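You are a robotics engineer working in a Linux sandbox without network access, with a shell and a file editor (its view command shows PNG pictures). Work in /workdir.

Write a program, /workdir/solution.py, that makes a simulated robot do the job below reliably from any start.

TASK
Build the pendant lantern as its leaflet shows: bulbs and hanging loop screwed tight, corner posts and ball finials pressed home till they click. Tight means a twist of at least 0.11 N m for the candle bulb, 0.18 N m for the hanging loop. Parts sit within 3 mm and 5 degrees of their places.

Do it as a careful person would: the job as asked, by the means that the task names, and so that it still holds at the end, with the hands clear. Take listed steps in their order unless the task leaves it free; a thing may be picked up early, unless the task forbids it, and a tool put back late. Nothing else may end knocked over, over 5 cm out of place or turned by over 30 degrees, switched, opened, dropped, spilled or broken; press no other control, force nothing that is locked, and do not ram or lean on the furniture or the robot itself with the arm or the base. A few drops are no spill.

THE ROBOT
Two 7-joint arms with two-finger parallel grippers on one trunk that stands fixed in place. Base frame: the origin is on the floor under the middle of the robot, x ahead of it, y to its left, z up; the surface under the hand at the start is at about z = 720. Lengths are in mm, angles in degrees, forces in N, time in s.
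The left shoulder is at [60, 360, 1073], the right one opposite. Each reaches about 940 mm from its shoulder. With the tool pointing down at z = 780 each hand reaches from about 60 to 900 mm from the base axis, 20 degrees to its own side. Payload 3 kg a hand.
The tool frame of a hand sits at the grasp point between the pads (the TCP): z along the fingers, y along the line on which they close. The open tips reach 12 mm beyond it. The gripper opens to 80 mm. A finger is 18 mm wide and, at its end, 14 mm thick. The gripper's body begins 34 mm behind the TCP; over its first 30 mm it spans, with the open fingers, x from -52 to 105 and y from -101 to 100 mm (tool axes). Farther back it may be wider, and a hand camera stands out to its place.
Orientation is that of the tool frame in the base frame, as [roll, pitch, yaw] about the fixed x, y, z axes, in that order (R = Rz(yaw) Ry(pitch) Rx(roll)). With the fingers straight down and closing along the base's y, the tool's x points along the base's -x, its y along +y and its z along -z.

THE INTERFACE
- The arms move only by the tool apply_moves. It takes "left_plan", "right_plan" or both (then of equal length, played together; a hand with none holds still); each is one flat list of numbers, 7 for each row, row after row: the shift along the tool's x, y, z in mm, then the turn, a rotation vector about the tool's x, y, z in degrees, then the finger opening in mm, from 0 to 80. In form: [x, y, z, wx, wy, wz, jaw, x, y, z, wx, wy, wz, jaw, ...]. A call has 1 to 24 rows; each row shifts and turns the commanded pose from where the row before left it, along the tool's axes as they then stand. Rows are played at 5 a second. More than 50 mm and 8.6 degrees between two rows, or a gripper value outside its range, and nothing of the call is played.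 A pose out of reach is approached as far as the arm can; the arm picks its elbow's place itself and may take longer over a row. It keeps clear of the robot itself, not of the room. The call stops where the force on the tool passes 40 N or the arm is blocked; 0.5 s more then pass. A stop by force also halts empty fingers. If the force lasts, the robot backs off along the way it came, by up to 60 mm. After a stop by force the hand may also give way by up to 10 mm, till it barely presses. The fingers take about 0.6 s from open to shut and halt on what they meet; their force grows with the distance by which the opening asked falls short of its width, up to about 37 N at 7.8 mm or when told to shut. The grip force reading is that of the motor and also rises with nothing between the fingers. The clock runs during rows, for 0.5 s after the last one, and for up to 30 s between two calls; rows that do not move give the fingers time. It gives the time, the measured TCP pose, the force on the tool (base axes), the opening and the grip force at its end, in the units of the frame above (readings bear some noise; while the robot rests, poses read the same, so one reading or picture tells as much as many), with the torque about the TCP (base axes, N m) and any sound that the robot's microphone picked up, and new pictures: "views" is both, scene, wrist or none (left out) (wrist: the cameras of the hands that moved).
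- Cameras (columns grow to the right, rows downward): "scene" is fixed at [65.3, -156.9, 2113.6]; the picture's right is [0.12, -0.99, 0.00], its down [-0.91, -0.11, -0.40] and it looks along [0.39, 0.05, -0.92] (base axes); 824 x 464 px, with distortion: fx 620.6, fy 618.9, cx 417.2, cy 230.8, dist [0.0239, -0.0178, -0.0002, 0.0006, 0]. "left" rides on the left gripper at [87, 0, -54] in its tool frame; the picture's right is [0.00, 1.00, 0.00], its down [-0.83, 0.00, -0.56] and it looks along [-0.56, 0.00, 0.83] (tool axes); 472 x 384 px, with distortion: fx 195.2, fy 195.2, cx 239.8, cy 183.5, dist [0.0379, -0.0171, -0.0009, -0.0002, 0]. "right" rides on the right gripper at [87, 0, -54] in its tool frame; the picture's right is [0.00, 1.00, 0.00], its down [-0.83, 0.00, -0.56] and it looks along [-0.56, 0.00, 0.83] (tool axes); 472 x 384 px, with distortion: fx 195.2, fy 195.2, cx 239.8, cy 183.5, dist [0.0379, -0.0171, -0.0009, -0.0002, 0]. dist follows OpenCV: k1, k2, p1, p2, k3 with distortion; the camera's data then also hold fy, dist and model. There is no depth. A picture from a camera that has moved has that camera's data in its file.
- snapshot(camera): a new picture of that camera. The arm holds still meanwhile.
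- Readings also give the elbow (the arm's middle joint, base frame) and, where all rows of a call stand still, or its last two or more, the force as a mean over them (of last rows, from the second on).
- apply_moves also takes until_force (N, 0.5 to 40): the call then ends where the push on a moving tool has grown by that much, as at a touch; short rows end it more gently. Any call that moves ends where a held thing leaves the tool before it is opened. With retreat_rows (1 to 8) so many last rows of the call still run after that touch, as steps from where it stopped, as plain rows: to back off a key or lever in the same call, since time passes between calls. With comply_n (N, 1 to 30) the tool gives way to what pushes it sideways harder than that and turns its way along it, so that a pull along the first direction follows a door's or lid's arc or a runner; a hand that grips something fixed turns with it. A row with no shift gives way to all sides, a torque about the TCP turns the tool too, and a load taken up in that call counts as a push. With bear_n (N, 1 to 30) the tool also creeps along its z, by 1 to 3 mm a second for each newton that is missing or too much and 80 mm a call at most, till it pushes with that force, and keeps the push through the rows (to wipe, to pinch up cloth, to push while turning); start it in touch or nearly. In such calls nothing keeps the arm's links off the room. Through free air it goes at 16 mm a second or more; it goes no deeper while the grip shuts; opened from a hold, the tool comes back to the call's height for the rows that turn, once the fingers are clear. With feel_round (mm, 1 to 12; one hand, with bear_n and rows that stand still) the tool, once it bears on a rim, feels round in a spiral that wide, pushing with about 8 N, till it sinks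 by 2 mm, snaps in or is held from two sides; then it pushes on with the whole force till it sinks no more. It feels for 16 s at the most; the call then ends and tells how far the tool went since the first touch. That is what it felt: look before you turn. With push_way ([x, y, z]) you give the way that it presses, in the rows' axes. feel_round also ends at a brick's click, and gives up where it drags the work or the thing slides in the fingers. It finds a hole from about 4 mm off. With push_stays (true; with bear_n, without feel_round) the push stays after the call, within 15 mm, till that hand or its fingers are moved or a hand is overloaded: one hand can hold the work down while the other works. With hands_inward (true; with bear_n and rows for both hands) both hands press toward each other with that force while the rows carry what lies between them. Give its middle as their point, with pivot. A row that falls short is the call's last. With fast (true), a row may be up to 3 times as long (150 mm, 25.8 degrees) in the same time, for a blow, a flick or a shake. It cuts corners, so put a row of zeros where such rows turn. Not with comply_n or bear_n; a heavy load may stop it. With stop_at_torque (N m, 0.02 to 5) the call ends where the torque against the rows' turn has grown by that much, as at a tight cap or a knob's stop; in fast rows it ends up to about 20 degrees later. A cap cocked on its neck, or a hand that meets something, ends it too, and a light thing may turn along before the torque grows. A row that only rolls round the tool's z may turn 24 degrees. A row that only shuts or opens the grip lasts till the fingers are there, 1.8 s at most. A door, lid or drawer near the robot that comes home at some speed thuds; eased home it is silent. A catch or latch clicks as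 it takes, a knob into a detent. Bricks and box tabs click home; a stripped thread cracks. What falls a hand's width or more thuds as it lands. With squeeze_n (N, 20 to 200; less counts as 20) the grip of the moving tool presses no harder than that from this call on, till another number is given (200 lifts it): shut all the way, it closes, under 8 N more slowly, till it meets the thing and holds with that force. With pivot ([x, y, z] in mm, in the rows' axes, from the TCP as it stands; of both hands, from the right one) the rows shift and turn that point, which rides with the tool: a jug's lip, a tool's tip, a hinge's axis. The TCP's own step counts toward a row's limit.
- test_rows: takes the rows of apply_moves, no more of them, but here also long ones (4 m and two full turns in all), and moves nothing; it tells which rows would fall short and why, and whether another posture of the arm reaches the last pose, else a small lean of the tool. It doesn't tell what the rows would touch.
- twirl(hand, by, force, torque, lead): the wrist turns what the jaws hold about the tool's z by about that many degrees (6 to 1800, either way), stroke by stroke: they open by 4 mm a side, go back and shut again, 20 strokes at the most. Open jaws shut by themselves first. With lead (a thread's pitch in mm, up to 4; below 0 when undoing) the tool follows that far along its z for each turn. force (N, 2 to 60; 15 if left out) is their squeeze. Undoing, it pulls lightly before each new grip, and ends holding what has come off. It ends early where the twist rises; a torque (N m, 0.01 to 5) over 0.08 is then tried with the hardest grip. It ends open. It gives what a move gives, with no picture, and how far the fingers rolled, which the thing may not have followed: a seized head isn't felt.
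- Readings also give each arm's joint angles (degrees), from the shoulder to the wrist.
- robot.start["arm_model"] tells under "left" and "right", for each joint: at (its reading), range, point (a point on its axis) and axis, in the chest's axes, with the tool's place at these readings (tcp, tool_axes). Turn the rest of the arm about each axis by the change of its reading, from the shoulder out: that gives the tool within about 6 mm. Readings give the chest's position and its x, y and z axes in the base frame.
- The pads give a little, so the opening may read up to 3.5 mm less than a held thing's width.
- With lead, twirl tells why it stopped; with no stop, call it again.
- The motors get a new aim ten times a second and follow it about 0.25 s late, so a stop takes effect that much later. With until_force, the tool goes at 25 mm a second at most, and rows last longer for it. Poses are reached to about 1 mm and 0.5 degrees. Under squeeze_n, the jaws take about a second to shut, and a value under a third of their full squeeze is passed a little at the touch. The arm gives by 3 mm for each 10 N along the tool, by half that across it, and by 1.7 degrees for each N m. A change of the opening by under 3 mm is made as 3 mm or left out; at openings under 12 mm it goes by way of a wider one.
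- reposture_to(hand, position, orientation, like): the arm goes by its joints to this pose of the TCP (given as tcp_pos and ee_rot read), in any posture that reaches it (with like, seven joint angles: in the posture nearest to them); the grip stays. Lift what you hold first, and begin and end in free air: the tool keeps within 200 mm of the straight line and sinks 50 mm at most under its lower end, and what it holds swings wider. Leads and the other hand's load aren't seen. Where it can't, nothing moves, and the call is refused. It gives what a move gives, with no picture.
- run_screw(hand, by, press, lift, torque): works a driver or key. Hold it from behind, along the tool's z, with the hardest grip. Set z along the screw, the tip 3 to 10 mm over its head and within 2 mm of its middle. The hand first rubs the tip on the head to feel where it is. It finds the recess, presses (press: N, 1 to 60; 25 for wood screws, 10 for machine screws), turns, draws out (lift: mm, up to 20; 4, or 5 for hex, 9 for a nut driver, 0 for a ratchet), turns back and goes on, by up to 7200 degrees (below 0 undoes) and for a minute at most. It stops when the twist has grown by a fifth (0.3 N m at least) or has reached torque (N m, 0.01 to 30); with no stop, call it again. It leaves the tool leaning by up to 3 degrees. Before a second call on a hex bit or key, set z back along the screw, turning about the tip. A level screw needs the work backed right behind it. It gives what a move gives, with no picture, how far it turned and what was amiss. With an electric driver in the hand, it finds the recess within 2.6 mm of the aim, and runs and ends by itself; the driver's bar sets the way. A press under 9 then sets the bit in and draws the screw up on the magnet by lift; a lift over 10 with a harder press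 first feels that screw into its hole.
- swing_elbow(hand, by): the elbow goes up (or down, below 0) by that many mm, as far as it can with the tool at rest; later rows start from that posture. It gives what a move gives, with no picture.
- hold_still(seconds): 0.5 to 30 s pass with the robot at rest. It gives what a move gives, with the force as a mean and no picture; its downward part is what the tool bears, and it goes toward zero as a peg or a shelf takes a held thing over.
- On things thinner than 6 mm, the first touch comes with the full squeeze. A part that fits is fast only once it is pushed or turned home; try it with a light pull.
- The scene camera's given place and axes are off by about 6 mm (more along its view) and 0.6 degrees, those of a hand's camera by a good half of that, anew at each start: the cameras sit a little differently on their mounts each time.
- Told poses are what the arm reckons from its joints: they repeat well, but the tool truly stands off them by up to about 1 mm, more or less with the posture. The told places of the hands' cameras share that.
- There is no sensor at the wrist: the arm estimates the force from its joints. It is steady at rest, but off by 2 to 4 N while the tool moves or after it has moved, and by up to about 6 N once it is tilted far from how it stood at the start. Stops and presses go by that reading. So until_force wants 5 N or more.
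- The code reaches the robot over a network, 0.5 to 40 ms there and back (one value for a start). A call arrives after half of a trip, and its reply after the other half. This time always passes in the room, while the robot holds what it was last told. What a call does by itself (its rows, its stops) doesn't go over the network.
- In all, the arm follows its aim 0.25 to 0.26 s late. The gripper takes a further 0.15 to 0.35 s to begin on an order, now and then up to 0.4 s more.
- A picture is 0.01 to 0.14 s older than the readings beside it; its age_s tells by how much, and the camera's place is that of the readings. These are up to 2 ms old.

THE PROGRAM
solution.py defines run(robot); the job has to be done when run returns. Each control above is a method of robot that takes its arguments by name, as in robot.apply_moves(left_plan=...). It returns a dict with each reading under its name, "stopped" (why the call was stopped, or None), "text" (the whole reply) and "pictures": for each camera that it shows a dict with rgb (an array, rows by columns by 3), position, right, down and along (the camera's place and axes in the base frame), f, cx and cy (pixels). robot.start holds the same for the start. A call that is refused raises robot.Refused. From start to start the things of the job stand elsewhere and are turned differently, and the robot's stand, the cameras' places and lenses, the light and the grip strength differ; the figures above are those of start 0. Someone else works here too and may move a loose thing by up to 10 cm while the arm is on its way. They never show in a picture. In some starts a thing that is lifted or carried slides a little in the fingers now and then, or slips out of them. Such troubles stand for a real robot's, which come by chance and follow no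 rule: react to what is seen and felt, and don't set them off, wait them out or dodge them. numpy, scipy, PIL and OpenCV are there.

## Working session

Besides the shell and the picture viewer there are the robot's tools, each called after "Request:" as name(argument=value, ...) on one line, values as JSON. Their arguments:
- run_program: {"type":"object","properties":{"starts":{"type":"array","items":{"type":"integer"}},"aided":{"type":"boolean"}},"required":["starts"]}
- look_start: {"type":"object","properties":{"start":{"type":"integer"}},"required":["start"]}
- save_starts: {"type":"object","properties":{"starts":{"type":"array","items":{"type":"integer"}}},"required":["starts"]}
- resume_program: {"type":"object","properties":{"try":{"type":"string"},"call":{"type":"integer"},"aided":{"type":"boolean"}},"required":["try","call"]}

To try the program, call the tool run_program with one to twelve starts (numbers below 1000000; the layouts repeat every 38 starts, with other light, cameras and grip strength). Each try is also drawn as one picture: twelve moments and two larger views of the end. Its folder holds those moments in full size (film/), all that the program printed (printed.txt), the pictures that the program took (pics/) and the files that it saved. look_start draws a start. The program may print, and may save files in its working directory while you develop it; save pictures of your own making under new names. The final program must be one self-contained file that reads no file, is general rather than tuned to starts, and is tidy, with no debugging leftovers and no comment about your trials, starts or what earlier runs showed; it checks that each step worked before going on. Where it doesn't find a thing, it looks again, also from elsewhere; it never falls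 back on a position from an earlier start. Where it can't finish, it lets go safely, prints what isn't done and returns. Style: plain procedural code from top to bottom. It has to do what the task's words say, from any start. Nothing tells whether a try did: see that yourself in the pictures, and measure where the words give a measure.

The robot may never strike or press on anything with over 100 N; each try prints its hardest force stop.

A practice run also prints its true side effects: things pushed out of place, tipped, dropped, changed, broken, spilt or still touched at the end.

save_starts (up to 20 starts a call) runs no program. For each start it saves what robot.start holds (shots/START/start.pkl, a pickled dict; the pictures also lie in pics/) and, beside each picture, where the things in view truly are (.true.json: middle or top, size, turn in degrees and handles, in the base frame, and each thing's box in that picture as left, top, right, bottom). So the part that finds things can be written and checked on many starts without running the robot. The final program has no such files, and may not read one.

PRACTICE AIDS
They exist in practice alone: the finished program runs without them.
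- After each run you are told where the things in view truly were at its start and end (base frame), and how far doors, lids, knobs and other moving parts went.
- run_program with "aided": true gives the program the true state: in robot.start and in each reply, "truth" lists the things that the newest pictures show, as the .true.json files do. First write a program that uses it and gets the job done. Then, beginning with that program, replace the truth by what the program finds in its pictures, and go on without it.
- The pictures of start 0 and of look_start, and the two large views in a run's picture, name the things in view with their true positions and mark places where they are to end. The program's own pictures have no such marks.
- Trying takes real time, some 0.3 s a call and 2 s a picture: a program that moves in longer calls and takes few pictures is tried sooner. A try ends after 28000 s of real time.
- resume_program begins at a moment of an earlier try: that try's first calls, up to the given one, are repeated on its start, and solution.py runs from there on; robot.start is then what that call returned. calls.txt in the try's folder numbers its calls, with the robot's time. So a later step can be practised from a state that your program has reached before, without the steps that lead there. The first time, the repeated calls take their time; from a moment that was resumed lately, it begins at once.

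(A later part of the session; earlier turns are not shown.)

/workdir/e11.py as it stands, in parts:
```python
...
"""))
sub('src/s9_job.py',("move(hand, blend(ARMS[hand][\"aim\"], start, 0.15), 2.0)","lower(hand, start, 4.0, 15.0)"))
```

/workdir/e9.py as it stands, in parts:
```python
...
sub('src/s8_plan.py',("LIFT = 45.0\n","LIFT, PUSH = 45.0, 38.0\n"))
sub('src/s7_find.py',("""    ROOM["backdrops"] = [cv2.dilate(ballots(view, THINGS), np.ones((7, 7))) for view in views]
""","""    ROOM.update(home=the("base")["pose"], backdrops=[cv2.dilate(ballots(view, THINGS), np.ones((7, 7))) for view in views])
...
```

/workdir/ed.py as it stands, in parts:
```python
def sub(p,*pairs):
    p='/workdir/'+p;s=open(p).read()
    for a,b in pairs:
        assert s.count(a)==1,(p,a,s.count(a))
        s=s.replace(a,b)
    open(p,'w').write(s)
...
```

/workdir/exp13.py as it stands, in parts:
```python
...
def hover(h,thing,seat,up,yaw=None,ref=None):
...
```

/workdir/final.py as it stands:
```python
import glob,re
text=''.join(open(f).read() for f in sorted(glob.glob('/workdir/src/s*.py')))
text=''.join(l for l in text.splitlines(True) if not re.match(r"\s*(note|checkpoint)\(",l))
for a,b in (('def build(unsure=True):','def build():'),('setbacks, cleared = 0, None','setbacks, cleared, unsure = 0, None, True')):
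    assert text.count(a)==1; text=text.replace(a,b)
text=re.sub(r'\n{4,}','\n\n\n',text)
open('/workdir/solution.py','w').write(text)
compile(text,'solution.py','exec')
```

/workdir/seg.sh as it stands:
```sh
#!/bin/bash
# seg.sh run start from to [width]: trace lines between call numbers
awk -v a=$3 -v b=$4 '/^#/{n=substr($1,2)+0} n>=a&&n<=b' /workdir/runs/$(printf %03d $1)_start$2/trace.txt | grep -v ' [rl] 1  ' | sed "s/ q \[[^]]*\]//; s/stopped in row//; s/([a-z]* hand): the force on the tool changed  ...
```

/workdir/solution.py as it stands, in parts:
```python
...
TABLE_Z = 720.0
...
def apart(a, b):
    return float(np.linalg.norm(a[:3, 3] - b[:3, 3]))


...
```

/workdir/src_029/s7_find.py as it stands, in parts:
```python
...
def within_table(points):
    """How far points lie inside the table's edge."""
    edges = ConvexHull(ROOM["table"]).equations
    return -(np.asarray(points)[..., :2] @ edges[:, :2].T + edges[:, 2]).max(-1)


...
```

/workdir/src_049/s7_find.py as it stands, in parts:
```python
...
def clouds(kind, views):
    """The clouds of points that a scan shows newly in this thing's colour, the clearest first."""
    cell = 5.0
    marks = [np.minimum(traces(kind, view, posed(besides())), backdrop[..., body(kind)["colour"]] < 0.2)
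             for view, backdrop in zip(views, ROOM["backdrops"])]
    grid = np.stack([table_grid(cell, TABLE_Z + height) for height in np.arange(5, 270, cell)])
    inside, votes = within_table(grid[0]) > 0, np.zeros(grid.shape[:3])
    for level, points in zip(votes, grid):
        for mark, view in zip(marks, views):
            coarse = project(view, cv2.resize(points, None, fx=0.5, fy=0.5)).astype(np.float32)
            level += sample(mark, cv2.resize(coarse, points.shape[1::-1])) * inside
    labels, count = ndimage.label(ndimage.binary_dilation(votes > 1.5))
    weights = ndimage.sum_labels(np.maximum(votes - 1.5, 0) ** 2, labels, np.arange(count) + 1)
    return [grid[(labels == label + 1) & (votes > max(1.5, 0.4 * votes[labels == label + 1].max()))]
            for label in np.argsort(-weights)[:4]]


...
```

View /workdir/v/a.png

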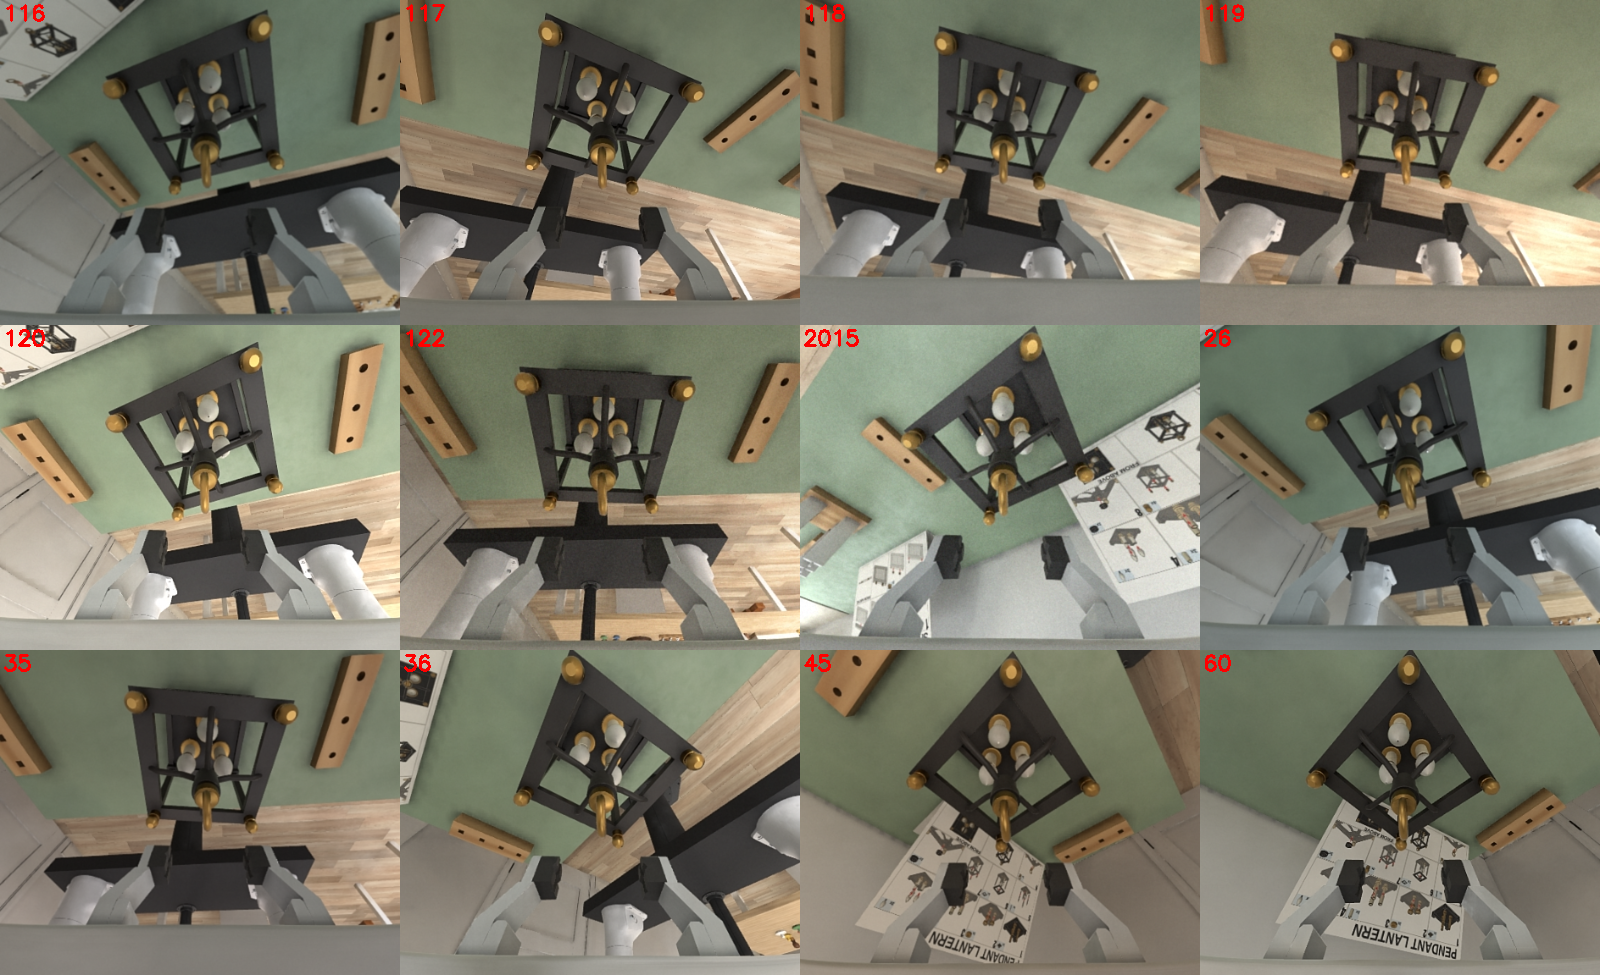

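```bash
cd /workdir; grep -n "SETBACK there" runs/049_start36/trace.txt; ./seg.sh 49 36 578 594 170 | grep -v "fit"; python3 final.py; wc solution.py; grep -n "note(\|checkpoint\|pickle\|open(\|traceback\|desc(" solution.py; grep -n "#" solution.py | grep -v "# ----" | cut -c1-200; awk 'length>125' solution.py | cut -c1-140; python3 -m pyflakes solution.py 2>&1 | head
```

```text
874:SETBACK there is no clear way for the right hand ['build', 'clear_ahead', 'transfer', 'take', 'travel', 'make_way']
#578 t1331 l 6 [585.1 -209.3 1001.6] [21.4 0.2 -0.1] F [-1.2 -0.4 0.4] w 43.8 0.1 
#580 look 110
 SIGHT base 116 0.97
 SEAT roof [0.6 -0.7 -0.8] 0.94
PLAN finial right [790.2 -132.6 727.9] tilt 86.0 dir -165 yaw -75.1 pick [4.9 8. -0.] to [620. 104. 727.8] [80. 8. -0.]
#581 t1356 l 24 [451.3 448.9 1070.2] [28.8 0.1 -0.] F [-0.6 -0.7 0.8] w 43.8 0.1 
#582 t1357 l 7 [379.4 559.5 1079.7] [30.2 0. -0.1] F [-1.5 -0.6 1.1] w 43.8 0.1 
#583 t1359 l reposture_to [379.8 560. 1079.8] [30. 0. -0.1] F [-0.9 -0.5 1.7] w 43.8 0.0 
#584 t1378 r swing_elbow {'by': 300} [380.8 -560.6 1080.4] [-29.8 0.2 0.1] F [0.6 0.6 0.] w 27.9 0.0 {'right hand out of reach, approached as far as the arm can': 'row 1'
#585 t1399 r 18 [776.7 -136.3 1039.1] [5. -0.1 -0.1] F [-1. 0. -0.1] w 36.9 0.0 
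#586 t1400 r swing_elbow {'by': 300} [777. -136.6 1039.1] [4.9 -0.2 -0.1] F [-1. 0.8 -0.5] w 36.9 0.0 {'right hand out of reach, approached as far as the arm can': 'row 1
#587 t1408 r 2 [777. -136.1 1040.] [4.9 0.3 -0.] F [-0.7 -0.5 -0.1] w 36.9 0.1 
#588 t1409 r swing_elbow {'by': 300} [777. -136.1 1040.] [4.9 0.3 -0.] F [-0.8 -0.3 0.] w 36.9 0.1 {'right hand out of reach, approached as far as the arm can': 'row 1'}
SETBACK there is no clear way for the right hand ['build', 'clear_ahead', 'transfer', 'take', 'travel', 'make_way']
#589 t1418 r 4 jaw [777. -136.1 1040.] [4.9 0.3 -0.] F [-0.7 -0.2 0.] w 36.9 0.1 
#590 t1420 l 4 jaw [379.7 559.8 1079.9] [30. -0.1 -0.1] F [-0.3 -1.7 1.8] w 43.8 0.1 
#591 t1423 r 14 [479.2 -480. 1039.6] [-0.2 24.9 0.2] F [0.4 -0.3 -1.3] w 36.9 0.1 
#592 t1425 r 4 jaw [479.2 -479.9 1039.6] [-0.1 24.9 0.1] F [0.7 -0.3 -1.2] w 80.1 0.1 
#594 look 111
  2176  13602 105650 solution.py
258:EYES = {}  # each hand camera's pose in its tool frame
259:TINTS = {}  # the table's hue in each hand camera
479:LINK = {"clicked": False}  # the robot, its latest readings, and whether the part in work has clicked
480:ARMS = {hand: {} for hand in HANDS}  # each arm's model, commanded pose and opening, and what it holds
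586:    low = low + (0, 0, 0, 28, 0, 0, 0)  # the elbow is straight well before its stop
683:THINGS = []  # everything of the kit: kind, pose, and seat (its pose on the base) once it is built in
684:ROOM = {"edges": np.zeros((1, 3)), "clutter": np.zeros((0, 3))}  # the table's edges, and whatever else stands on it
690:SURVEY_Z = TABLE_Z + 320.0  # a hand at this height clears everything on the table
926:# The height of its foot and its tilt, for each part that can lie on its side.
930:ANY_WAY = [4, 4, 4, 12, 12, 12]  # the leeway of a thing that does not rest flat
1123:    for height in np.arange(4, 290, cell):  # a leaflet leans back; the rest is as high as the views allow
1304:# The leaflet's steps. Heights are those of a part's foot over the table: where it meets what takes it,
1305:# how low the hand brings it, and where it ends. It is gripped so far up its axis, standing and lying.
1317:# How the tool may lean from the axis of a standing and of a lying part, and what that costs.
1320:HARD = 25.0  # a cost at which a hand has hardly any room
1361:        endwise = carry(pose, 7 * UP) + 16.5 * UP if kind == "loop" else middle_of(kind, pose)  # the loop by its nut's faces
1394:        bent_back = np.maximum(5 - joints[:, 5], 0).reshape(2, -1).max(0)  # the wrist may swing round on its way there
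1565:# For each thread: its pitch, the twist to reach, the room wanted for a stroke, and the turn that is made in plain
1566:# strokes. These open wide on their way back, which a twirl does not, and so they don't drag the loop's flat ring.
1600:    if agree < 0.5 and not on_base(pose):  # it may lean on a neighbour
1731:        if -reading(hand, "force")[2] > weight + 9:  # the part holds fast, and what took it comes up with it
1919:FAILED = []  # the hands and tool poses at which a carry of the present step has ended in a setback
    """Lift the held thing, if there is room on a flat slope away from the table's edges: a slip then keeps it on the table."""
        return min(within_table(stop[:3, 3]), hover[2, 3] - TABLE_Z + 40) - 0.25 * apart(plumb, stop) - 0.2 * apart(stop, hover)
python3.13: No module named pyflakes
```

```bash
cd /workdir; python3 - <<'EOF'
from ed import *
sub('src/s9_job.py',('''    """Lift the held thing, if there is room on a flat slope away from the table's edges: a slip then keeps it on the table."""''',
'''    """Lift the held thing, toward the table's middle if there is room, so that it isn't carried high over an edge."""'''),
('''        return min(within_table(stop[:3, 3]), hover[2, 3] - TABLE_Z + 40) - 0.25 * apart(plumb, stop) - 0.2 * apart(stop, hover)
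''','''        inland = min(within_table(stop[:3, 3]), hover[2, 3] - TABLE_Z + 40)
        return inland - 0.25 * apart(plumb, stop) - 0.2 * apart(stop, hover)
'''))
sub('src/s7_find.py',('np.argsort(-weights)[:4]','np.argsort(-weights)[:7]'))
EOF
./mk.sh -; python3 lint.py | grep -v "unused local"; python3 final.py; python3 -c "import solution; print(solution.run)"; cp solution.py final_050.py; rm -rf src_050; cp -r src src_050
```

```text
undefined restore STATE
unused {'core', 'skin', 'time'}
<function run at 0x7f7d34687a60>
```

Request:
run_program(starts=[123,124,125,126,127,128,129,130,131,132,133,134])

```text
start 123: the program ran to its end; ended at 2864 s after 1430 calls; force stops 0; side effects: none; picture: runs/050_start123/film.png
truly, at the start (base frame, mm): lantern base middle [725.0, -5.0, 765.0], turned -81.0 degrees; drip cup middle [553.0, -22.0, 726.0], turned -179.0 degrees; candle sleeve middle [691.0, -231.0, 747.0], turned 180.0 degrees; drip cup middle [878.0, -206.0, 726.0], turned 178.0 degrees; candle sleeve middle [647.0, -156.0, 747.0], turned 9.0 degrees; drip cup middle [609.0, -250.0, 726.0], turned -135.0 degrees; candle sleeve middle [713.0, -412.0, 747.0], turned 85.0 degrees; lantern roof middle [801.0, 214.0, 756.0], turned -88.0 degrees; crown collar middle [701.0, -154.0, 726.0], turned -19.0 degrees; candle bulb middle [811.0, -200.0, 736.0], turned -60.0 degrees; candle bulb middle [745.0, -178.0, 736.0], turned -71.0 degrees; candle bulb middle [773.0, -443.0, 736.0], turned -94.0 degrees; corner post middle [675.0, 363.0, 825.0], turned -81.0 degrees; ball finial middle [527.0, 278.0, 729.0], turned 40.0 degrees; corner post middle [731.0, 372.0, 825.0], turned -81.0 degrees; ball finial middle [579.0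, -127.0, 729.0], turned 32.0 degrees
truly, at the end (base frame, mm): lantern base middle [724.0, -5.0, 765.0], turned -80.0 degrees; drip cup middle [761.0, 2.0, 748.0], turned 176.0 degrees; drip cup middle [701.0, 24.0, 748.0], turned 141.0 degrees; candle sleeve middle [710.0, -39.0, 781.0], turned 4.0 degrees; drip cup middle [711.0, -39.0, 748.0], turned -133.0 degrees; candle sleeve middle [701.0, 24.0, 781.0], turned 79.0 degrees; lantern roof middle [724.0, -5.0, 939.0], turned -81.0 degrees; crown collar middle [723.0, -5.0, 961.0], turned -23.0 degrees; candle bulb middle [700.0, 24.0, 837.0], turned 167.0 degrees; candle bulb middle [711.0, -39.0, 837.0], turned -177.0 degrees; candle bulb middle [760.0, 2.0, 837.0], turned -53.0 degrees; corner post middle [808.0, -64.0, 826.0], turned -80.0 degrees; ball finial middle [808.0, -64.0, 928.0], turned -101.0 degrees; corner post middle [784.0, 80.0, 826.0], turned -80.0 degrees; ball finial middle [640.0, 55.0, 928.0], turned 149.0 degrees; corner post middle [664.0, -89.0, 826.0], turned -80.0 degrees
Setback: the cup slipped out of the fingers.
Setback: a cup is no longer where it was.
Setback: the cup slipped out of the fingers.
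Setback: the bulb does not go onto its place.
Setback: the post slipped out of the fingers.
The lantern is built.

start 124: the program ran to its end; ended at 2199 s after 883 calls; force stops 0; side effects: none; picture: runs/050_start124/film.png
truly, at the start (base frame, mm): lantern base middle [675.0, 0.0, 765.0], turned -90.0 degrees; drip cup middle [858.0, -191.0, 726.0], turned 20.0 degrees; candle sleeve middle [463.0, 155.0, 747.0], turned 20.0 degrees; drip cup middle [565.0, -408.0, 726.0], turned -108.0 degrees; candle sleeve middle [832.0, -100.0, 747.0], turned 34.0 degrees; drip cup middle [490.0, -86.0, 726.0], turned -110.0 degrees; candle sleeve middle [480.0, -181.0, 747.0], turned -143.0 degrees; lantern roof middle [624.0, 219.0, 756.0], turned -94.0 degrees; crown collar middle [761.0, -148.0, 726.0], turned 169.0 degrees; candle bulb middle [477.0, -38.0, 735.0], turned 154.0 degrees; candle bulb middle [678.0, -238.0, 736.0], turned -43.0 degrees; candle bulb middle [722.0, -404.0, 736.0], turned 24.0 degrees; corner post middle [582.0, 373.0, 825.0], turned -89.0 degrees; ball finial middle [492.0, 372.0, 729.0], turned -142.0 degrees; corner post middle [638.0, 374.0, 825.0], turned -89.0 degrees; ball finial middle [518.0, 79.0, 729.0], turned 82.0 degrees
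truly, at the end (base frame, mm): lantern base middle [674.0, -1.0, 765.0], turned -90.0 degrees; drip cup middle [655.0, 32.0, 748.0], turned 19.0 degrees; candle sleeve middle [711.0, -1.0, 781.0], turned 19.0 degrees; drip cup middle [711.0, 0.0, 748.0], turned -108.0 degrees; candle sleeve middle [655.0, 32.0, 781.0], turned 33.0 degrees; drip cup middle [655.0, -33.0, 748.0], turned 145.0 degrees; candle sleeve middle [656.0, -32.0, 781.0], turned -142.0 degrees; lantern roof middle [674.0, -1.0, 939.0], turned -91.0 degrees; crown collar middle [674.0, -1.0, 961.0], turned 153.0 degrees; candle bulb middle [711.0, -1.0, 837.0], turned -168.0 degrees; candle bulb middle [656.0, 32.0, 837.0], turned 159.0 degrees; candle bulb middle [656.0, -33.0, 837.0], turned -65.0 degrees; corner post middle [747.0, -74.0, 826.0], turned -89.0 degrees; ball finial middle [601.0, 73.0, 928.0], turned 65.0 degrees; ball finial middle [601.0, -73.0, 928.0], turned -115.0 degrees; corner post middle [747.0, 72.0, 826.0], turned -90.0 degrees
Setback: a roof is no longer where it was.
The lantern is built.

start 125: the program ran to its end; ended at 2565 s after 1121 calls; force stops 0; side effects: none; picture: runs/050_start125/film.png
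truly, at the start (base frame, mm): lantern base middle [716.0, -47.0, 765.0], turned 179.0 degrees; drip cup middle [512.0, 45.0, 726.0], turned -102.0 degrees; candle sleeve middle [659.0, -433.0, 747.0], turned 8.0 degrees; drip cup middle [529.0, -140.0, 726.0], turned -20.0 degrees; candle sleeve middle [661.0, -201.0, 747.0], turned 46.0 degrees; drip cup middle [917.0, -309.0, 726.0], turned 30.0 degrees; candle sleeve middle [590.0, -137.0, 747.0], turned -12.0 degrees; lantern roof middle [675.0, 159.0, 756.0], turned -168.0 degrees; crown collar middle [590.0, -69.0, 726.0], turned 129.0 degrees; candle bulb middle [770.0, -231.0, 736.0], turned -89.0 degrees; candle bulb middle [857.0, -203.0, 736.0], turned 70.0 degrees; candle bulb middle [761.0, -415.0, 736.0], turned 105.0 degrees; corner post middle [591.0, 334.0, 825.0], turned -92.0 degrees; ball finial middle [591.0, -213.0, 729.0], turned -56.0 degrees; corner post middle [647.0, 332.0, 825.0], turned -92.0 degrees; ball finial middle [501.0, -23.0, 729.0], turned -111.0 degrees
truly, at the end (base frame, mm): lantern base middle [715.0, -48.0, 765.0], turned 179.0 degrees; drip cup middle [715.0, -84.0, 748.0], turned -88.0 degrees; candle sleeve middle [683.0, -29.0, 781.0], turned 7.0 degrees; drip cup middle [747.0, -30.0, 748.0], turned 9.0 degrees; candle sleeve middle [715.0, -85.0, 781.0], turned 44.0 degrees; drip cup middle [684.0, -29.0, 748.0], turned 29.0 degrees; candle sleeve middle [747.0, -30.0, 781.0], turned -13.0 degrees; lantern roof middle [715.0, -48.0, 939.0], turned 179.0 degrees; crown collar middle [714.0, -48.0, 961.0], turned 128.0 degrees; candle bulb middle [714.0, -85.0, 837.0], turned -67.0 degrees; candle bulb middle [747.0, -30.0, 837.0], turned 158.0 degrees;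 candle bulb middle [683.0, -28.0, 837.0], turned 174.0 degrees; ball finial middle [640.0, -119.0, 928.0], turned -126.0 degrees; corner post middle [644.0, 27.0, 826.0], turned -1.0 degrees; ball finial middle [786.0, -122.0, 928.0], turned -103.0 degrees; corner post middle [640.0, -119.0, 826.0], turned -91.0 degrees
Setback: the fingers did not close on the loop.
Setback: the fingers did not close on the loop.
Setback: no loop is within reach.
Setback: no loop is within reach.
Setback: no loop is within reach.
Setback: no loop is within reach.
Setback: no loop is within reach.
Setback: no loop is within reach.
Setback: no loop is within reach.
Not built in: loop.

start 126: the program ran to its end; ended at 2170 s after 933 calls; force stops 0; side effects: none; picture: runs/050_start126/film.png
truly, at the start (base frame, mm): lantern base middle [663.0, -1.0, 765.0], turned -79.0 degrees; drip cup middle [552.0, -234.0, 726.0], turned -69.0 degrees; candle sleeve middle [646.0, -134.0, 747.0], turned -52.0 degrees; drip cup middle [476.0, -26.0, 726.0], turned 21.0 degrees; candle sleeve middle [494.0, -206.0, 747.0], turned -9.0 degrees; drip cup middle [823.0, -220.0, 726.0], turned -86.0 degrees; candle sleeve middle [789.0, -138.0, 747.0], turned -131.0 degrees; lantern roof middle [651.0, 212.0, 756.0], turned -81.0 degrees; crown collar middle [697.0, -214.0, 726.0], turned 36.0 degrees; candle bulb middle [421.0, -284.0, 736.0], turned 123.0 degrees; candle bulb middle [664.0, -440.0, 735.0], turned -148.0 degrees; candle bulb middle [473.0, -97.0, 736.0], turned 34.0 degrees; corner post middle [560.0, 372.0, 825.0], turned -81.0 degrees; ball finial middle [438.0, 35.0, 729.0], turned -177.0 degrees; corner post middle [615.0, 380.0, 825.0],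 turned -81.0 degrees; ball finial middle [465.0, 380.0, 729.0], turned -97.0 degrees
truly, at the end (base frame, mm): lantern base middle [663.0, -1.0, 765.0], turned -80.0 degrees; drip cup middle [650.0, -36.0, 748.0], turned -89.0 degrees; candle sleeve middle [651.0, -36.0, 781.0], turned -56.0 degrees; drip cup middle [700.0, 5.0, 748.0], turned 47.0 degrees; candle sleeve middle [700.0, 5.0, 781.0], turned -14.0 degrees; drip cup middle [640.0, 27.0, 748.0], turned -91.0 degrees; candle sleeve middle [640.0, 27.0, 781.0], turned -136.0 degrees; lantern roof middle [663.0, -1.0, 939.0], turned -80.0 degrees; crown collar middle [663.0, 0.0, 961.0], turned 45.0 degrees; candle bulb middle [651.0, -36.0, 837.0], turned -101.0 degrees; candle bulb middle [640.0, 27.0, 837.0], turned 171.0 degrees; candle bulb middle [700.0, 5.0, 837.0], turned -56.0 degrees; corner post middle [748.0, -60.0, 826.0], turned -79.0 degrees; ball finial middle [748.0, -60.0, 928.0], turned -100.0 degrees; corner post middle [579.0, 58.0, 826.0], turned -80.0 degrees; ball finial middle [579.0, 58.0, 928.0], turned 88.0 degrees
Setback: the post slid in the fingers.
Setback: the finial slipped out of the fingers.
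The lantern is built.

start 127: the program ran to its end; ended at 2510 s after 1132 calls; force stops 1, the hardest at 40 N; side effects: none; picture: runs/050_start127/film.png
truly, at the start (base frame, mm): lantern base middle [534.0, -153.0, 765.0], turned 87.0 degrees; drip cup middle [894.0, -218.0, 726.0], turned 43.0 degrees; candle sleeve middle [701.0, -183.0, 747.0], turned 119.0 degrees; drip cup middle [546.0, -322.0, 726.0], turned 114.0 degrees; candle sleeve middle [403.0, -160.0, 747.0], turned 94.0 degrees; drip cup middle [747.0, -279.0, 726.0], turned -48.0 degrees; candle sleeve middle [433.0, -314.0, 747.0], turned 83.0 degrees; lantern roof middle [639.0, 89.0, 756.0], turned -63.0 degrees; crown collar middle [714.0, -121.0, 726.0], turned 58.0 degrees; candle bulb middle [747.0, -450.0, 736.0], turned -144.0 degrees; candle bulb middle [400.0, -238.0, 736.0], turned -122.0 degrees; candle bulb middle [440.0, -482.0, 736.0], turned 155.0 degrees; corner post middle [547.0, 274.0, 825.0], turned -87.0 degrees; corner post middle [602.0, 277.0, 825.0], turned -87.0 degrees; ball finial middle [470.0, 34.0, 729.0], turned 123.0 degrees; corner post middle [658.0, 280.0, 825.0], turned -87.0 degrees
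truly, at the end (base frame, mm): lantern base middle [533.0, -154.0, 765.0], turned 88.0 degrees; drip cup middle [497.0, -153.0, 748.0], turned -19.0 degrees; candle sleeve middle [550.0, -186.0, 781.0], turned 117.0 degrees; drip cup middle [553.0, -122.0, 748.0], turned 112.0 degrees; candle sleeve middle [553.0, -122.0, 781.0], turned 91.0 degrees; drip cup middle [550.0, -187.0, 748.0], turned -50.0 degrees; candle sleeve middle [497.0, -152.0, 781.0], turned 81.0 degrees; lantern roof middle [533.0, -154.0, 939.0], turned -93.0 degrees; crown collar middle [533.0, -153.0, 961.0], turned 82.0 degrees; candle bulb middle [551.0, -186.0, 837.0], turned -38.0 degrees; candle bulb middle [496.0, -153.0, 837.0], turned -142.0 degrees; candle bulb middle [553.0, -122.0, 837.0], turned 128.0 degrees; corner post middle [604.0, -229.0, 826.0], turned 178.0 degrees; ball finial middle [458.0, -224.0, 928.0], turned 140.0 degrees; corner post middle [463.0, -78.0, 826.0], turned -92.0 degrees; ball finial middle [463.0, -78.0, 928.0], turned -158.0 degrees
Setback: the post slipped out of the fingers.
Setback: the finial slipped out of the fingers.
Setback: a collar is no longer where it was.
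The lantern is built.

start 128: the program ran to its end; ended at 2239 s after 920 calls; force stops 0; side effects: none; picture: runs/050_start128/film.png
truly, at the start (base frame, mm): lantern base middle [662.0, -136.0, 765.0], turned -86.0 degrees; drip cup middle [715.0, -321.0, 726.0], turned 36.0 degrees; candle sleeve middle [569.0, 13.0, 747.0], turned 125.0 degrees; drip cup middle [810.0, -91.0, 726.0], turned 10.0 degrees; candle sleeve middle [488.0, -331.0, 747.0], turned 91.0 degrees; drip cup middle [834.0, -342.0, 726.0], turned 155.0 degrees; candle sleeve middle [777.0, -276.0, 747.0], turned 56.0 degrees; lantern roof middle [713.0, 100.0, 756.0], turned -88.0 degrees; crown collar middle [796.0, -203.0, 726.0], turned 56.0 degrees; candle bulb middle [502.0, -487.0, 736.0], turned 82.0 degrees; candle bulb middle [594.0, -270.0, 736.0], turned 114.0 degrees; candle bulb middle [805.0, -417.0, 736.0], turned 128.0 degrees; corner post middle [572.0, 276.0, 825.0], turned -89.0 degrees; ball finial middle [570.0, 106.0, 729.0], turned -125.0 degrees; corner post middle [628.0, 277.0, 825.0], turned -89.0 degrees; ball finial middle [510.0, 116.0, 729.0], turned -21.0 degrees
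truly, at the end (base frame, mm): lantern base middle [662.0, -136.0, 765.0], turned -86.0 degrees; drip cup middle [699.0, -133.0, 748.0], turned 53.0 degrees; candle sleeve middle [698.0, -133.0, 781.0], turned 115.0 degrees; drip cup middle [641.0, -105.0, 748.0], turned -31.0 degrees; candle sleeve middle [641.0, -106.0, 781.0], turned 96.0 degrees; drip cup middle [646.0, -169.0, 748.0], turned 160.0 degrees; candle sleeve middle [645.0, -169.0, 781.0], turned 60.0 degrees; lantern roof middle [662.0, -136.0, 939.0], turned -86.0 degrees; crown collar middle [662.0, -135.0, 961.0], turned 60.0 degrees; candle bulb middle [699.0, -133.0, 837.0], turned -25.0 degrees; candle bulb middle [641.0, -105.0, 837.0], turned 103.0 degrees; candle bulb middle [646.0, -169.0, 837.0], turned -77.0 degrees; corner post middle [740.0, -203.0, 826.0], turned -85.0 degrees; ball finial middle [729.0, -57.0, 928.0], turned 79.0 degrees; corner post middle [729.0, -57.0, 826.0], turned -86.0 degrees; ball finial middle [740.0, -203.0, 928.0], turned -97.0 degrees
Setback: a bulb is no longer where it was.
The lantern is built.

start 129: the program ran to its end; ended at 2594 s after 1125 calls; force stops 0; side effects: none; picture: runs/050_start129/film.png
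truly, at the start (base frame, mm): lantern base middle [616.0, -170.0, 765.0], turned -88.0 degrees; drip cup middle [457.0, 5.0, 726.0], turned 76.0 degrees; candle sleeve middle [432.0, -379.0, 747.0], turned 44.0 degrees; drip cup middle [458.0, -575.0, 726.0], turned -24.0 degrees; candle sleeve middle [552.0, -558.0, 747.0], turned 39.0 degrees; drip cup middle [766.0, -113.0, 726.0], turned 38.0 degrees; candle sleeve middle [668.0, -296.0, 747.0], turned 50.0 degrees; lantern roof middle [700.0, 36.0, 756.0], turned 90.0 degrees; crown collar middle [808.0, -478.0, 726.0], turned -25.0 degrees; candle bulb middle [810.0, -361.0, 736.0], turned -53.0 degrees; candle bulb middle [587.0, -347.0, 736.0], turned 0.0 degrees; candle bulb middle [810.0, -236.0, 736.0], turned -77.0 degrees; corner post middle [605.0, 207.0, 825.0], turned -79.0 degrees; ball finial middle [439.0, -71.0, 729.0], turned 84.0 degrees; corner post middle [660.0, 217.0, 825.0], turned -79.0 degrees; ball finial middle [499.0, -304.0, 729.0], turned 102.0 degrees
truly, at the end (base frame, mm): lantern base middle [615.0, -170.0, 765.0], turned -87.0 degrees; drip cup middle [652.0, -168.0, 748.0], turned 79.0 degrees; candle sleeve middle [596.0, -140.0, 781.0], turned 47.0 degrees; drip cup middle [598.0, -203.0, 748.0], turned -21.0 degrees; candle sleeve middle [599.0, -203.0, 781.0], turned 43.0 degrees; drip cup middle [595.0, -140.0, 748.0], turned 22.0 degrees; candle sleeve middle [652.0, -169.0, 781.0], turned 38.0 degrees; lantern roof middle [615.0, -170.0, 939.0], turned 92.0 degrees; crown collar middle [616.0, -170.0, 961.0], turned -23.0 degrees; candle bulb middle [599.0, -203.0, 837.0], turned -92.0 degrees; candle bulb middle [652.0, -168.0, 837.0], turned -78.0 degrees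; candle bulb middle [595.0, -139.0, 837.0], turned 148.0 degrees; corner post middle [692.0, -239.0, 826.0], turned -87.0 degrees; ball finial middle [692.0, -239.0, 928.0], turned -95.0 degrees; corner post middle [546.0, -247.0, 826.0], turned -87.0 degrees; corner post middle [539.0, -101.0, 826.0], turned -87.0 degrees
Setback: the post slipped out of the fingers.
Setback: a post is no longer where it was.
Setback: a post is no longer where it was.
Setback: the post slid in the fingers.
Setback: the loop slipped out of the fingers.
The lantern is built.

start 130: the program ran to its end; ended at 2013 s after 847 calls; force stops 0; side effects: none; picture: runs/050_start130/film.png
truly, at the start (base frame, mm): lantern base middle [685.0, 66.0, 765.0], turned -94.0 degrees; drip cup middle [495.0, -194.0, 726.0], turned 8.0 degrees; candle sleeve middle [804.0, -188.0, 747.0], turned 110.0 degrees; drip cup middle [885.0, -203.0, 726.0], turned -153.0 degrees; candle sleeve middle [714.0, -117.0, 747.0], turned -168.0 degrees; drip cup middle [870.0, -84.0, 726.0], turned 97.0 degrees; candle sleeve middle [723.0, -382.0, 747.0], turned 133.0 degrees; lantern roof middle [681.0, 268.0, 756.0], turned -94.0 degrees; crown collar middle [551.0, -103.0, 726.0], turned 174.0 degrees; candle bulb middle [897.0, -123.0, 735.0], turned -83.0 degrees; candle bulb middle [810.0, -289.0, 736.0], turned -70.0 degrees; candle bulb middle [724.0, -194.0, 736.0], turned 27.0 degrees; corner post middle [533.0, 435.0, 825.0], turned -93.0 degrees; ball finial middle [489.0, 79.0, 729.0], turned 42.0 degrees; corner post middle [589.0, 432.0, 825.0], turned -93.0 degrees; ball finial middle [533.0, -9.0, 729.0], turned -175.0 degrees
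truly, at the end (base frame, mm): lantern base middle [684.0, 66.0, 765.0], turned -94.0 degrees; drip cup middle [721.0, 64.0, 748.0], turned 5.0 degrees; candle sleeve middle [668.0, 100.0, 781.0], turned 100.0 degrees; drip cup middle [668.0, 100.0, 748.0], turned 174.0 degrees; candle sleeve middle [721.0, 63.0, 781.0], turned -156.0 degrees; drip cup middle [664.0, 37.0, 748.0], turned 178.0 degrees; candle sleeve middle [664.0, 36.0, 781.0], turned 130.0 degrees; lantern roof middle [684.0, 66.0, 939.0], turned -95.0 degrees; crown collar middle [684.0, 66.0, 961.0], turned 166.0 degrees; candle bulb middle [664.0, 36.0, 837.0], turned -18.0 degrees; candle bulb middle [668.0, 100.0, 837.0], turned -174.0 degrees; candle bulb middle [721.0, 64.0, 837.0], turned -9.0 degrees; corner post middle [617.0, 144.0, 826.0], turned -94.0 degrees; ball finial middle [752.0, -12.0, 928.0], turned -90.0 degrees; corner post middle [606.0, -1.0, 826.0], turned -94.0 degrees; ball finial middle [606.0, -1.0, 928.0], turned -152.0 degrees
The lantern is built.

start 131: the program ran to its end; ended at 2193 s after 936 calls; force stops 0; side effects: none; picture: runs/050_start131/film.png
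truly, at the start (base frame, mm): lantern base middle [744.0, 14.0, 765.0], turned 89.0 degrees; drip cup middle [494.0, -243.0, 726.0], turned -30.0 degrees; candle sleeve middle [613.0, -97.0, 747.0], turned 29.0 degrees; drip cup middle [573.0, 164.0, 726.0], turned -30.0 degrees; candle sleeve middle [486.0, -15.0, 747.0], turned 126.0 degrees; drip cup middle [635.0, -255.0, 726.0], turned -89.0 degrees; candle sleeve middle [763.0, -404.0, 747.0], turned 134.0 degrees; lantern roof middle [726.0, 213.0, 756.0], turned -91.0 degrees; crown collar middle [536.0, -133.0, 726.0], turned 18.0 degrees; candle bulb middle [606.0, 19.0, 736.0], turned 56.0 degrees; candle bulb middle [843.0, -124.0, 736.0], turned -147.0 degrees; candle bulb middle [703.0, -416.0, 736.0], turned -34.0 degrees; corner post middle [610.0, 361.0, 825.0], turned -89.0 degrees; ball finial middle [621.0, 87.0, 729.0], turned -55.0 degrees; corner post middle [665.0, 362.0, 825.0], turned -89.0 degrees; ball finial middle [524.0, -73.0, 729.0], turned 16.0 degrees
truly, at the end (base frame, mm): lantern base middle [742.0, 13.0, 765.0], turned 89.0 degrees; drip cup middle [705.0, 13.0, 748.0], turned -31.0 degrees; candle sleeve middle [760.0, -19.0, 781.0], turned 28.0 degrees; drip cup middle [762.0, 45.0, 748.0], turned -30.0 degrees; candle sleeve middle [761.0, 45.0, 781.0], turned 126.0 degrees; drip cup middle [760.0, -18.0, 748.0], turned -90.0 degrees; candle sleeve middle [706.0, 14.0, 781.0], turned 133.0 degrees; lantern roof middle [743.0, 13.0, 939.0], turned -91.0 degrees; crown collar middle [743.0, 13.0, 961.0], turned 16.0 degrees; candle bulb middle [761.0, -19.0, 837.0], turned -67.0 degrees; candle bulb middle [706.0, 14.0, 837.0], turned 174.0 degrees; candle bulb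 middle [761.0, 45.0, 837.0], turned -156.0 degrees; corner post middle [816.0, 86.0, 826.0], turned -90.0 degrees; ball finial middle [670.0, 87.0, 928.0], turned 108.0 degrees; corner post middle [669.0, -59.0, 826.0], turned -91.0 degrees; ball finial middle [816.0, 86.0, 928.0], turned 72.0 degrees
Setback: it took a push to get at a bulb.
Setback: the hand met something on its way to the bulb.
The lantern is built.

start 132: the program ran to its end; ended at 2026 s after 848 calls; force stops 0; side effects: none; picture: runs/050_start132/film.png
truly, at the start (base frame, mm): lantern base middle [621.0, -149.0, 765.0], turned 106.0 degrees; drip cup middle [765.0, -253.0, 726.0], turned -115.0 degrees; candle sleeve middle [478.0, -352.0, 747.0], turned 95.0 degrees; drip cup middle [538.0, -328.0, 726.0], turned 114.0 degrees; candle sleeve middle [598.0, -304.0, 747.0], turned 63.0 degrees; drip cup middle [626.0, -543.0, 726.0], turned -161.0 degrees; candle sleeve middle [600.0, -358.0, 747.0], turned 128.0 degrees; lantern roof middle [705.0, 65.0, 756.0], turned -90.0 degrees; crown collar middle [848.0, -140.0, 726.0], turned -162.0 degrees; candle bulb middle [857.0, -395.0, 736.0], turned 149.0 degrees; candle bulb middle [731.0, -293.0, 736.0], turned 81.0 degrees; candle bulb middle [745.0, -387.0, 736.0], turned 61.0 degrees; corner post middle [603.0, 224.0, 825.0], turned -97.0 degrees; ball finial middle [486.0, 223.0, 729.0], turned 64.0 degrees; corner post middle [659.0, 217.0, 825.0], turned -97.0 degrees; ball finial middle [558.0, -14.0, 729.0], turned -97.0 degrees
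truly, at the end (base frame, mm): lantern base middle [621.0, -149.0, 765.0], turned 107.0 degrees; drip cup middle [630.0, -113.0, 748.0], turned -113.0 degrees; candle sleeve middle [587.0, -160.0, 781.0], turned 98.0 degrees; drip cup middle [586.0, -159.0, 748.0], turned 117.0 degrees; candle sleeve middle [648.0, -175.0, 781.0], turned 66.0 degrees; drip cup middle [648.0, -174.0, 748.0], turned -147.0 degrees; candle sleeve middle [630.0, -113.0, 781.0], turned 131.0 degrees; lantern roof middle [621.0, -149.0, 939.0], turned -74.0 degrees; crown collar middle [622.0, -148.0, 961.0], turned -67.0 degrees; candle bulb middle [586.0, -160.0, 837.0], turned 176.0 degrees; candle bulb middle [648.0, -174.0, 837.0], turned -65.0 degrees; candle bulb middle [630.0, -113.0, 837.0], turned 147.0 degrees; corner post middle [712.0, -198.0, 826.0], turned -163.0 degrees; ball finial middle [712.0, -198.0, 928.0], turned -99.0 degrees; corner post middle [670.0, -58.0, 826.0], turned -73.0 degrees; ball finial middle [530.0, -100.0, 928.0], turned -165.0 degrees
The lantern is built.

start 133: the program ran to its end; ended at 2101 s after 849 calls; force stops 0; side effects: none; picture: runs/050_start133/film.png
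truly, at the start (base frame, mm): lantern base middle [565.0, -121.0, 765.0], turned 99.0 degrees; drip cup middle [390.0, -399.0, 726.0], turned -144.0 degrees; candle sleeve middle [735.0, -189.0, 747.0], turned 19.0 degrees; drip cup middle [726.0, -405.0, 726.0], turned -70.0 degrees; candle sleeve middle [474.0, -532.0, 747.0], turned -60.0 degrees; drip cup middle [432.0, 30.0, 726.0], turned -7.0 degrees; candle sleeve middle [437.0, -332.0, 747.0], turned -139.0 degrees; lantern roof middle [590.0, 141.0, 756.0], turned -86.0 degrees; crown collar middle [364.0, -293.0, 726.0], turned 157.0 degrees; candle bulb middle [694.0, -259.0, 736.0], turned 81.0 degrees; candle bulb middle [385.0, -462.0, 735.0], turned -84.0 degrees; candle bulb middle [526.0, -304.0, 736.0], turned 93.0 degrees; corner post middle [532.0, 283.0, 825.0], turned -89.0 degrees; ball finial middle [719.0, 42.0, 729.0], turned 8.0 degrees; corner post middle [588.0, 284.0, 825.0], turned -89.0 degrees; ball finial middle [388.0, -178.0, 729.0], turned -89.0 degrees
truly, at the end (base frame, mm): lantern base middle [564.0, -121.0, 765.0], turned 99.0 degrees; drip cup middle [527.0, -126.0, 748.0], turned 89.0 degrees; candle sleeve middle [586.0, -150.0, 781.0], turned 12.0 degrees; drip cup middle [578.0, -86.0, 748.0], turned -77.0 degrees; candle sleeve middle [577.0, -87.0, 781.0], turned -66.0 degrees; drip cup middle [587.0, -150.0, 748.0], turned 2.0 degrees; candle sleeve middle [528.0, -127.0, 781.0], turned -116.0 degrees; lantern roof middle [564.0, -121.0, 939.0], turned -82.0 degrees; crown collar middle [565.0, -121.0, 961.0], turned 165.0 degrees; candle bulb middle [587.0, -150.0, 837.0], turned -28.0 degrees; candle bulb middle [578.0, -87.0, 837.0], turned -113.0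 degrees; candle bulb middle [528.0, -127.0, 837.0], turned 170.0 degrees; corner post middle [647.0, -183.0, 826.0], turned -172.0 degrees; ball finial middle [481.0, -60.0, 928.0], turned 87.0 degrees; corner post middle [481.0, -60.0, 826.0], turned -81.0 degrees; ball finial middle [503.0, -204.0, 928.0], turned -145.0 degrees
The lantern is built.

start 134: the program ran to its end; ended at 2039 s after 818 calls; force stops 0; side effects: none; picture: runs/050_start134/film.png
truly, at the start (base frame, mm): lantern base middle [675.0, 0.0, 765.0], turned -90.0 degrees; drip cup middle [910.0, -146.0, 726.0], turned -34.0 degrees; candle sleeve middle [550.0, -105.0, 747.0], turned 73.0 degrees; drip cup middle [494.0, 71.0, 726.0], turned 144.0 degrees; candle sleeve middle [777.0, -157.0, 747.0], turned 106.0 degrees; drip cup middle [803.0, 31.0, 726.0], turned -170.0 degrees; candle sleeve middle [600.0, -142.0, 747.0], turned 50.0 degrees; lantern roof middle [654.0, 244.0, 756.0], turned -10.0 degrees; crown collar middle [857.0, -324.0, 726.0], turned -122.0 degrees; candle bulb middle [467.0, -178.0, 736.0], turned -72.0 degrees; candle bulb middle [711.0, -141.0, 736.0], turned 179.0 degrees; candle bulb middle [531.0, -395.0, 736.0], turned 25.0 degrees; corner post middle [596.0, 404.0, 825.0], turned -93.0 degrees; ball finial middle [513.0, 230.0, 729.0], turned -175.0 degrees; corner post middle [652.0, 400.0, 825.0], turned -93.0 degrees; ball finial middle [791.0, 239.0, 729.0], turned -131.0 degrees
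truly, at the end (base frame, mm): lantern base middle [674.0, 0.0, 765.0], turned -90.0 degrees; drip cup middle [655.0, 32.0, 748.0], turned -62.0 degrees; candle sleeve middle [655.0, -32.0, 781.0], turned 73.0 degrees; drip cup middle [711.0, 0.0, 748.0], turned 144.0 degrees; candle sleeve middle [656.0, 31.0, 781.0], turned 106.0 degrees; drip cup middle [655.0, -32.0, 748.0], turned -125.0 degrees; candle sleeve middle [712.0, -1.0, 781.0], turned 49.0 degrees; lantern roof middle [674.0, 0.0, 939.0], turned -1.0 degrees; crown collar middle [675.0, 1.0, 961.0], turned -123.0 degrees; candle bulb middle [711.0, 0.0, 837.0], turned 115.0 degrees; candle bulb middle [656.0, -32.0, 837.0], turned 175.0 degrees; candle bulb middle [656.0, 32.0, 837.0], turned 145.0 degrees; corner post middle [601.0, 73.0, 826.0], turned -90.0 degrees; ball finial middle [747.0, -73.0, 928.0], turned -113.0 degrees; corner post middle [601.0, -73.0, 826.0], turned -90.0 degrees; ball finial middle [601.0, -73.0, 928.0], turned -147.0 degrees
The lantern is built.
```

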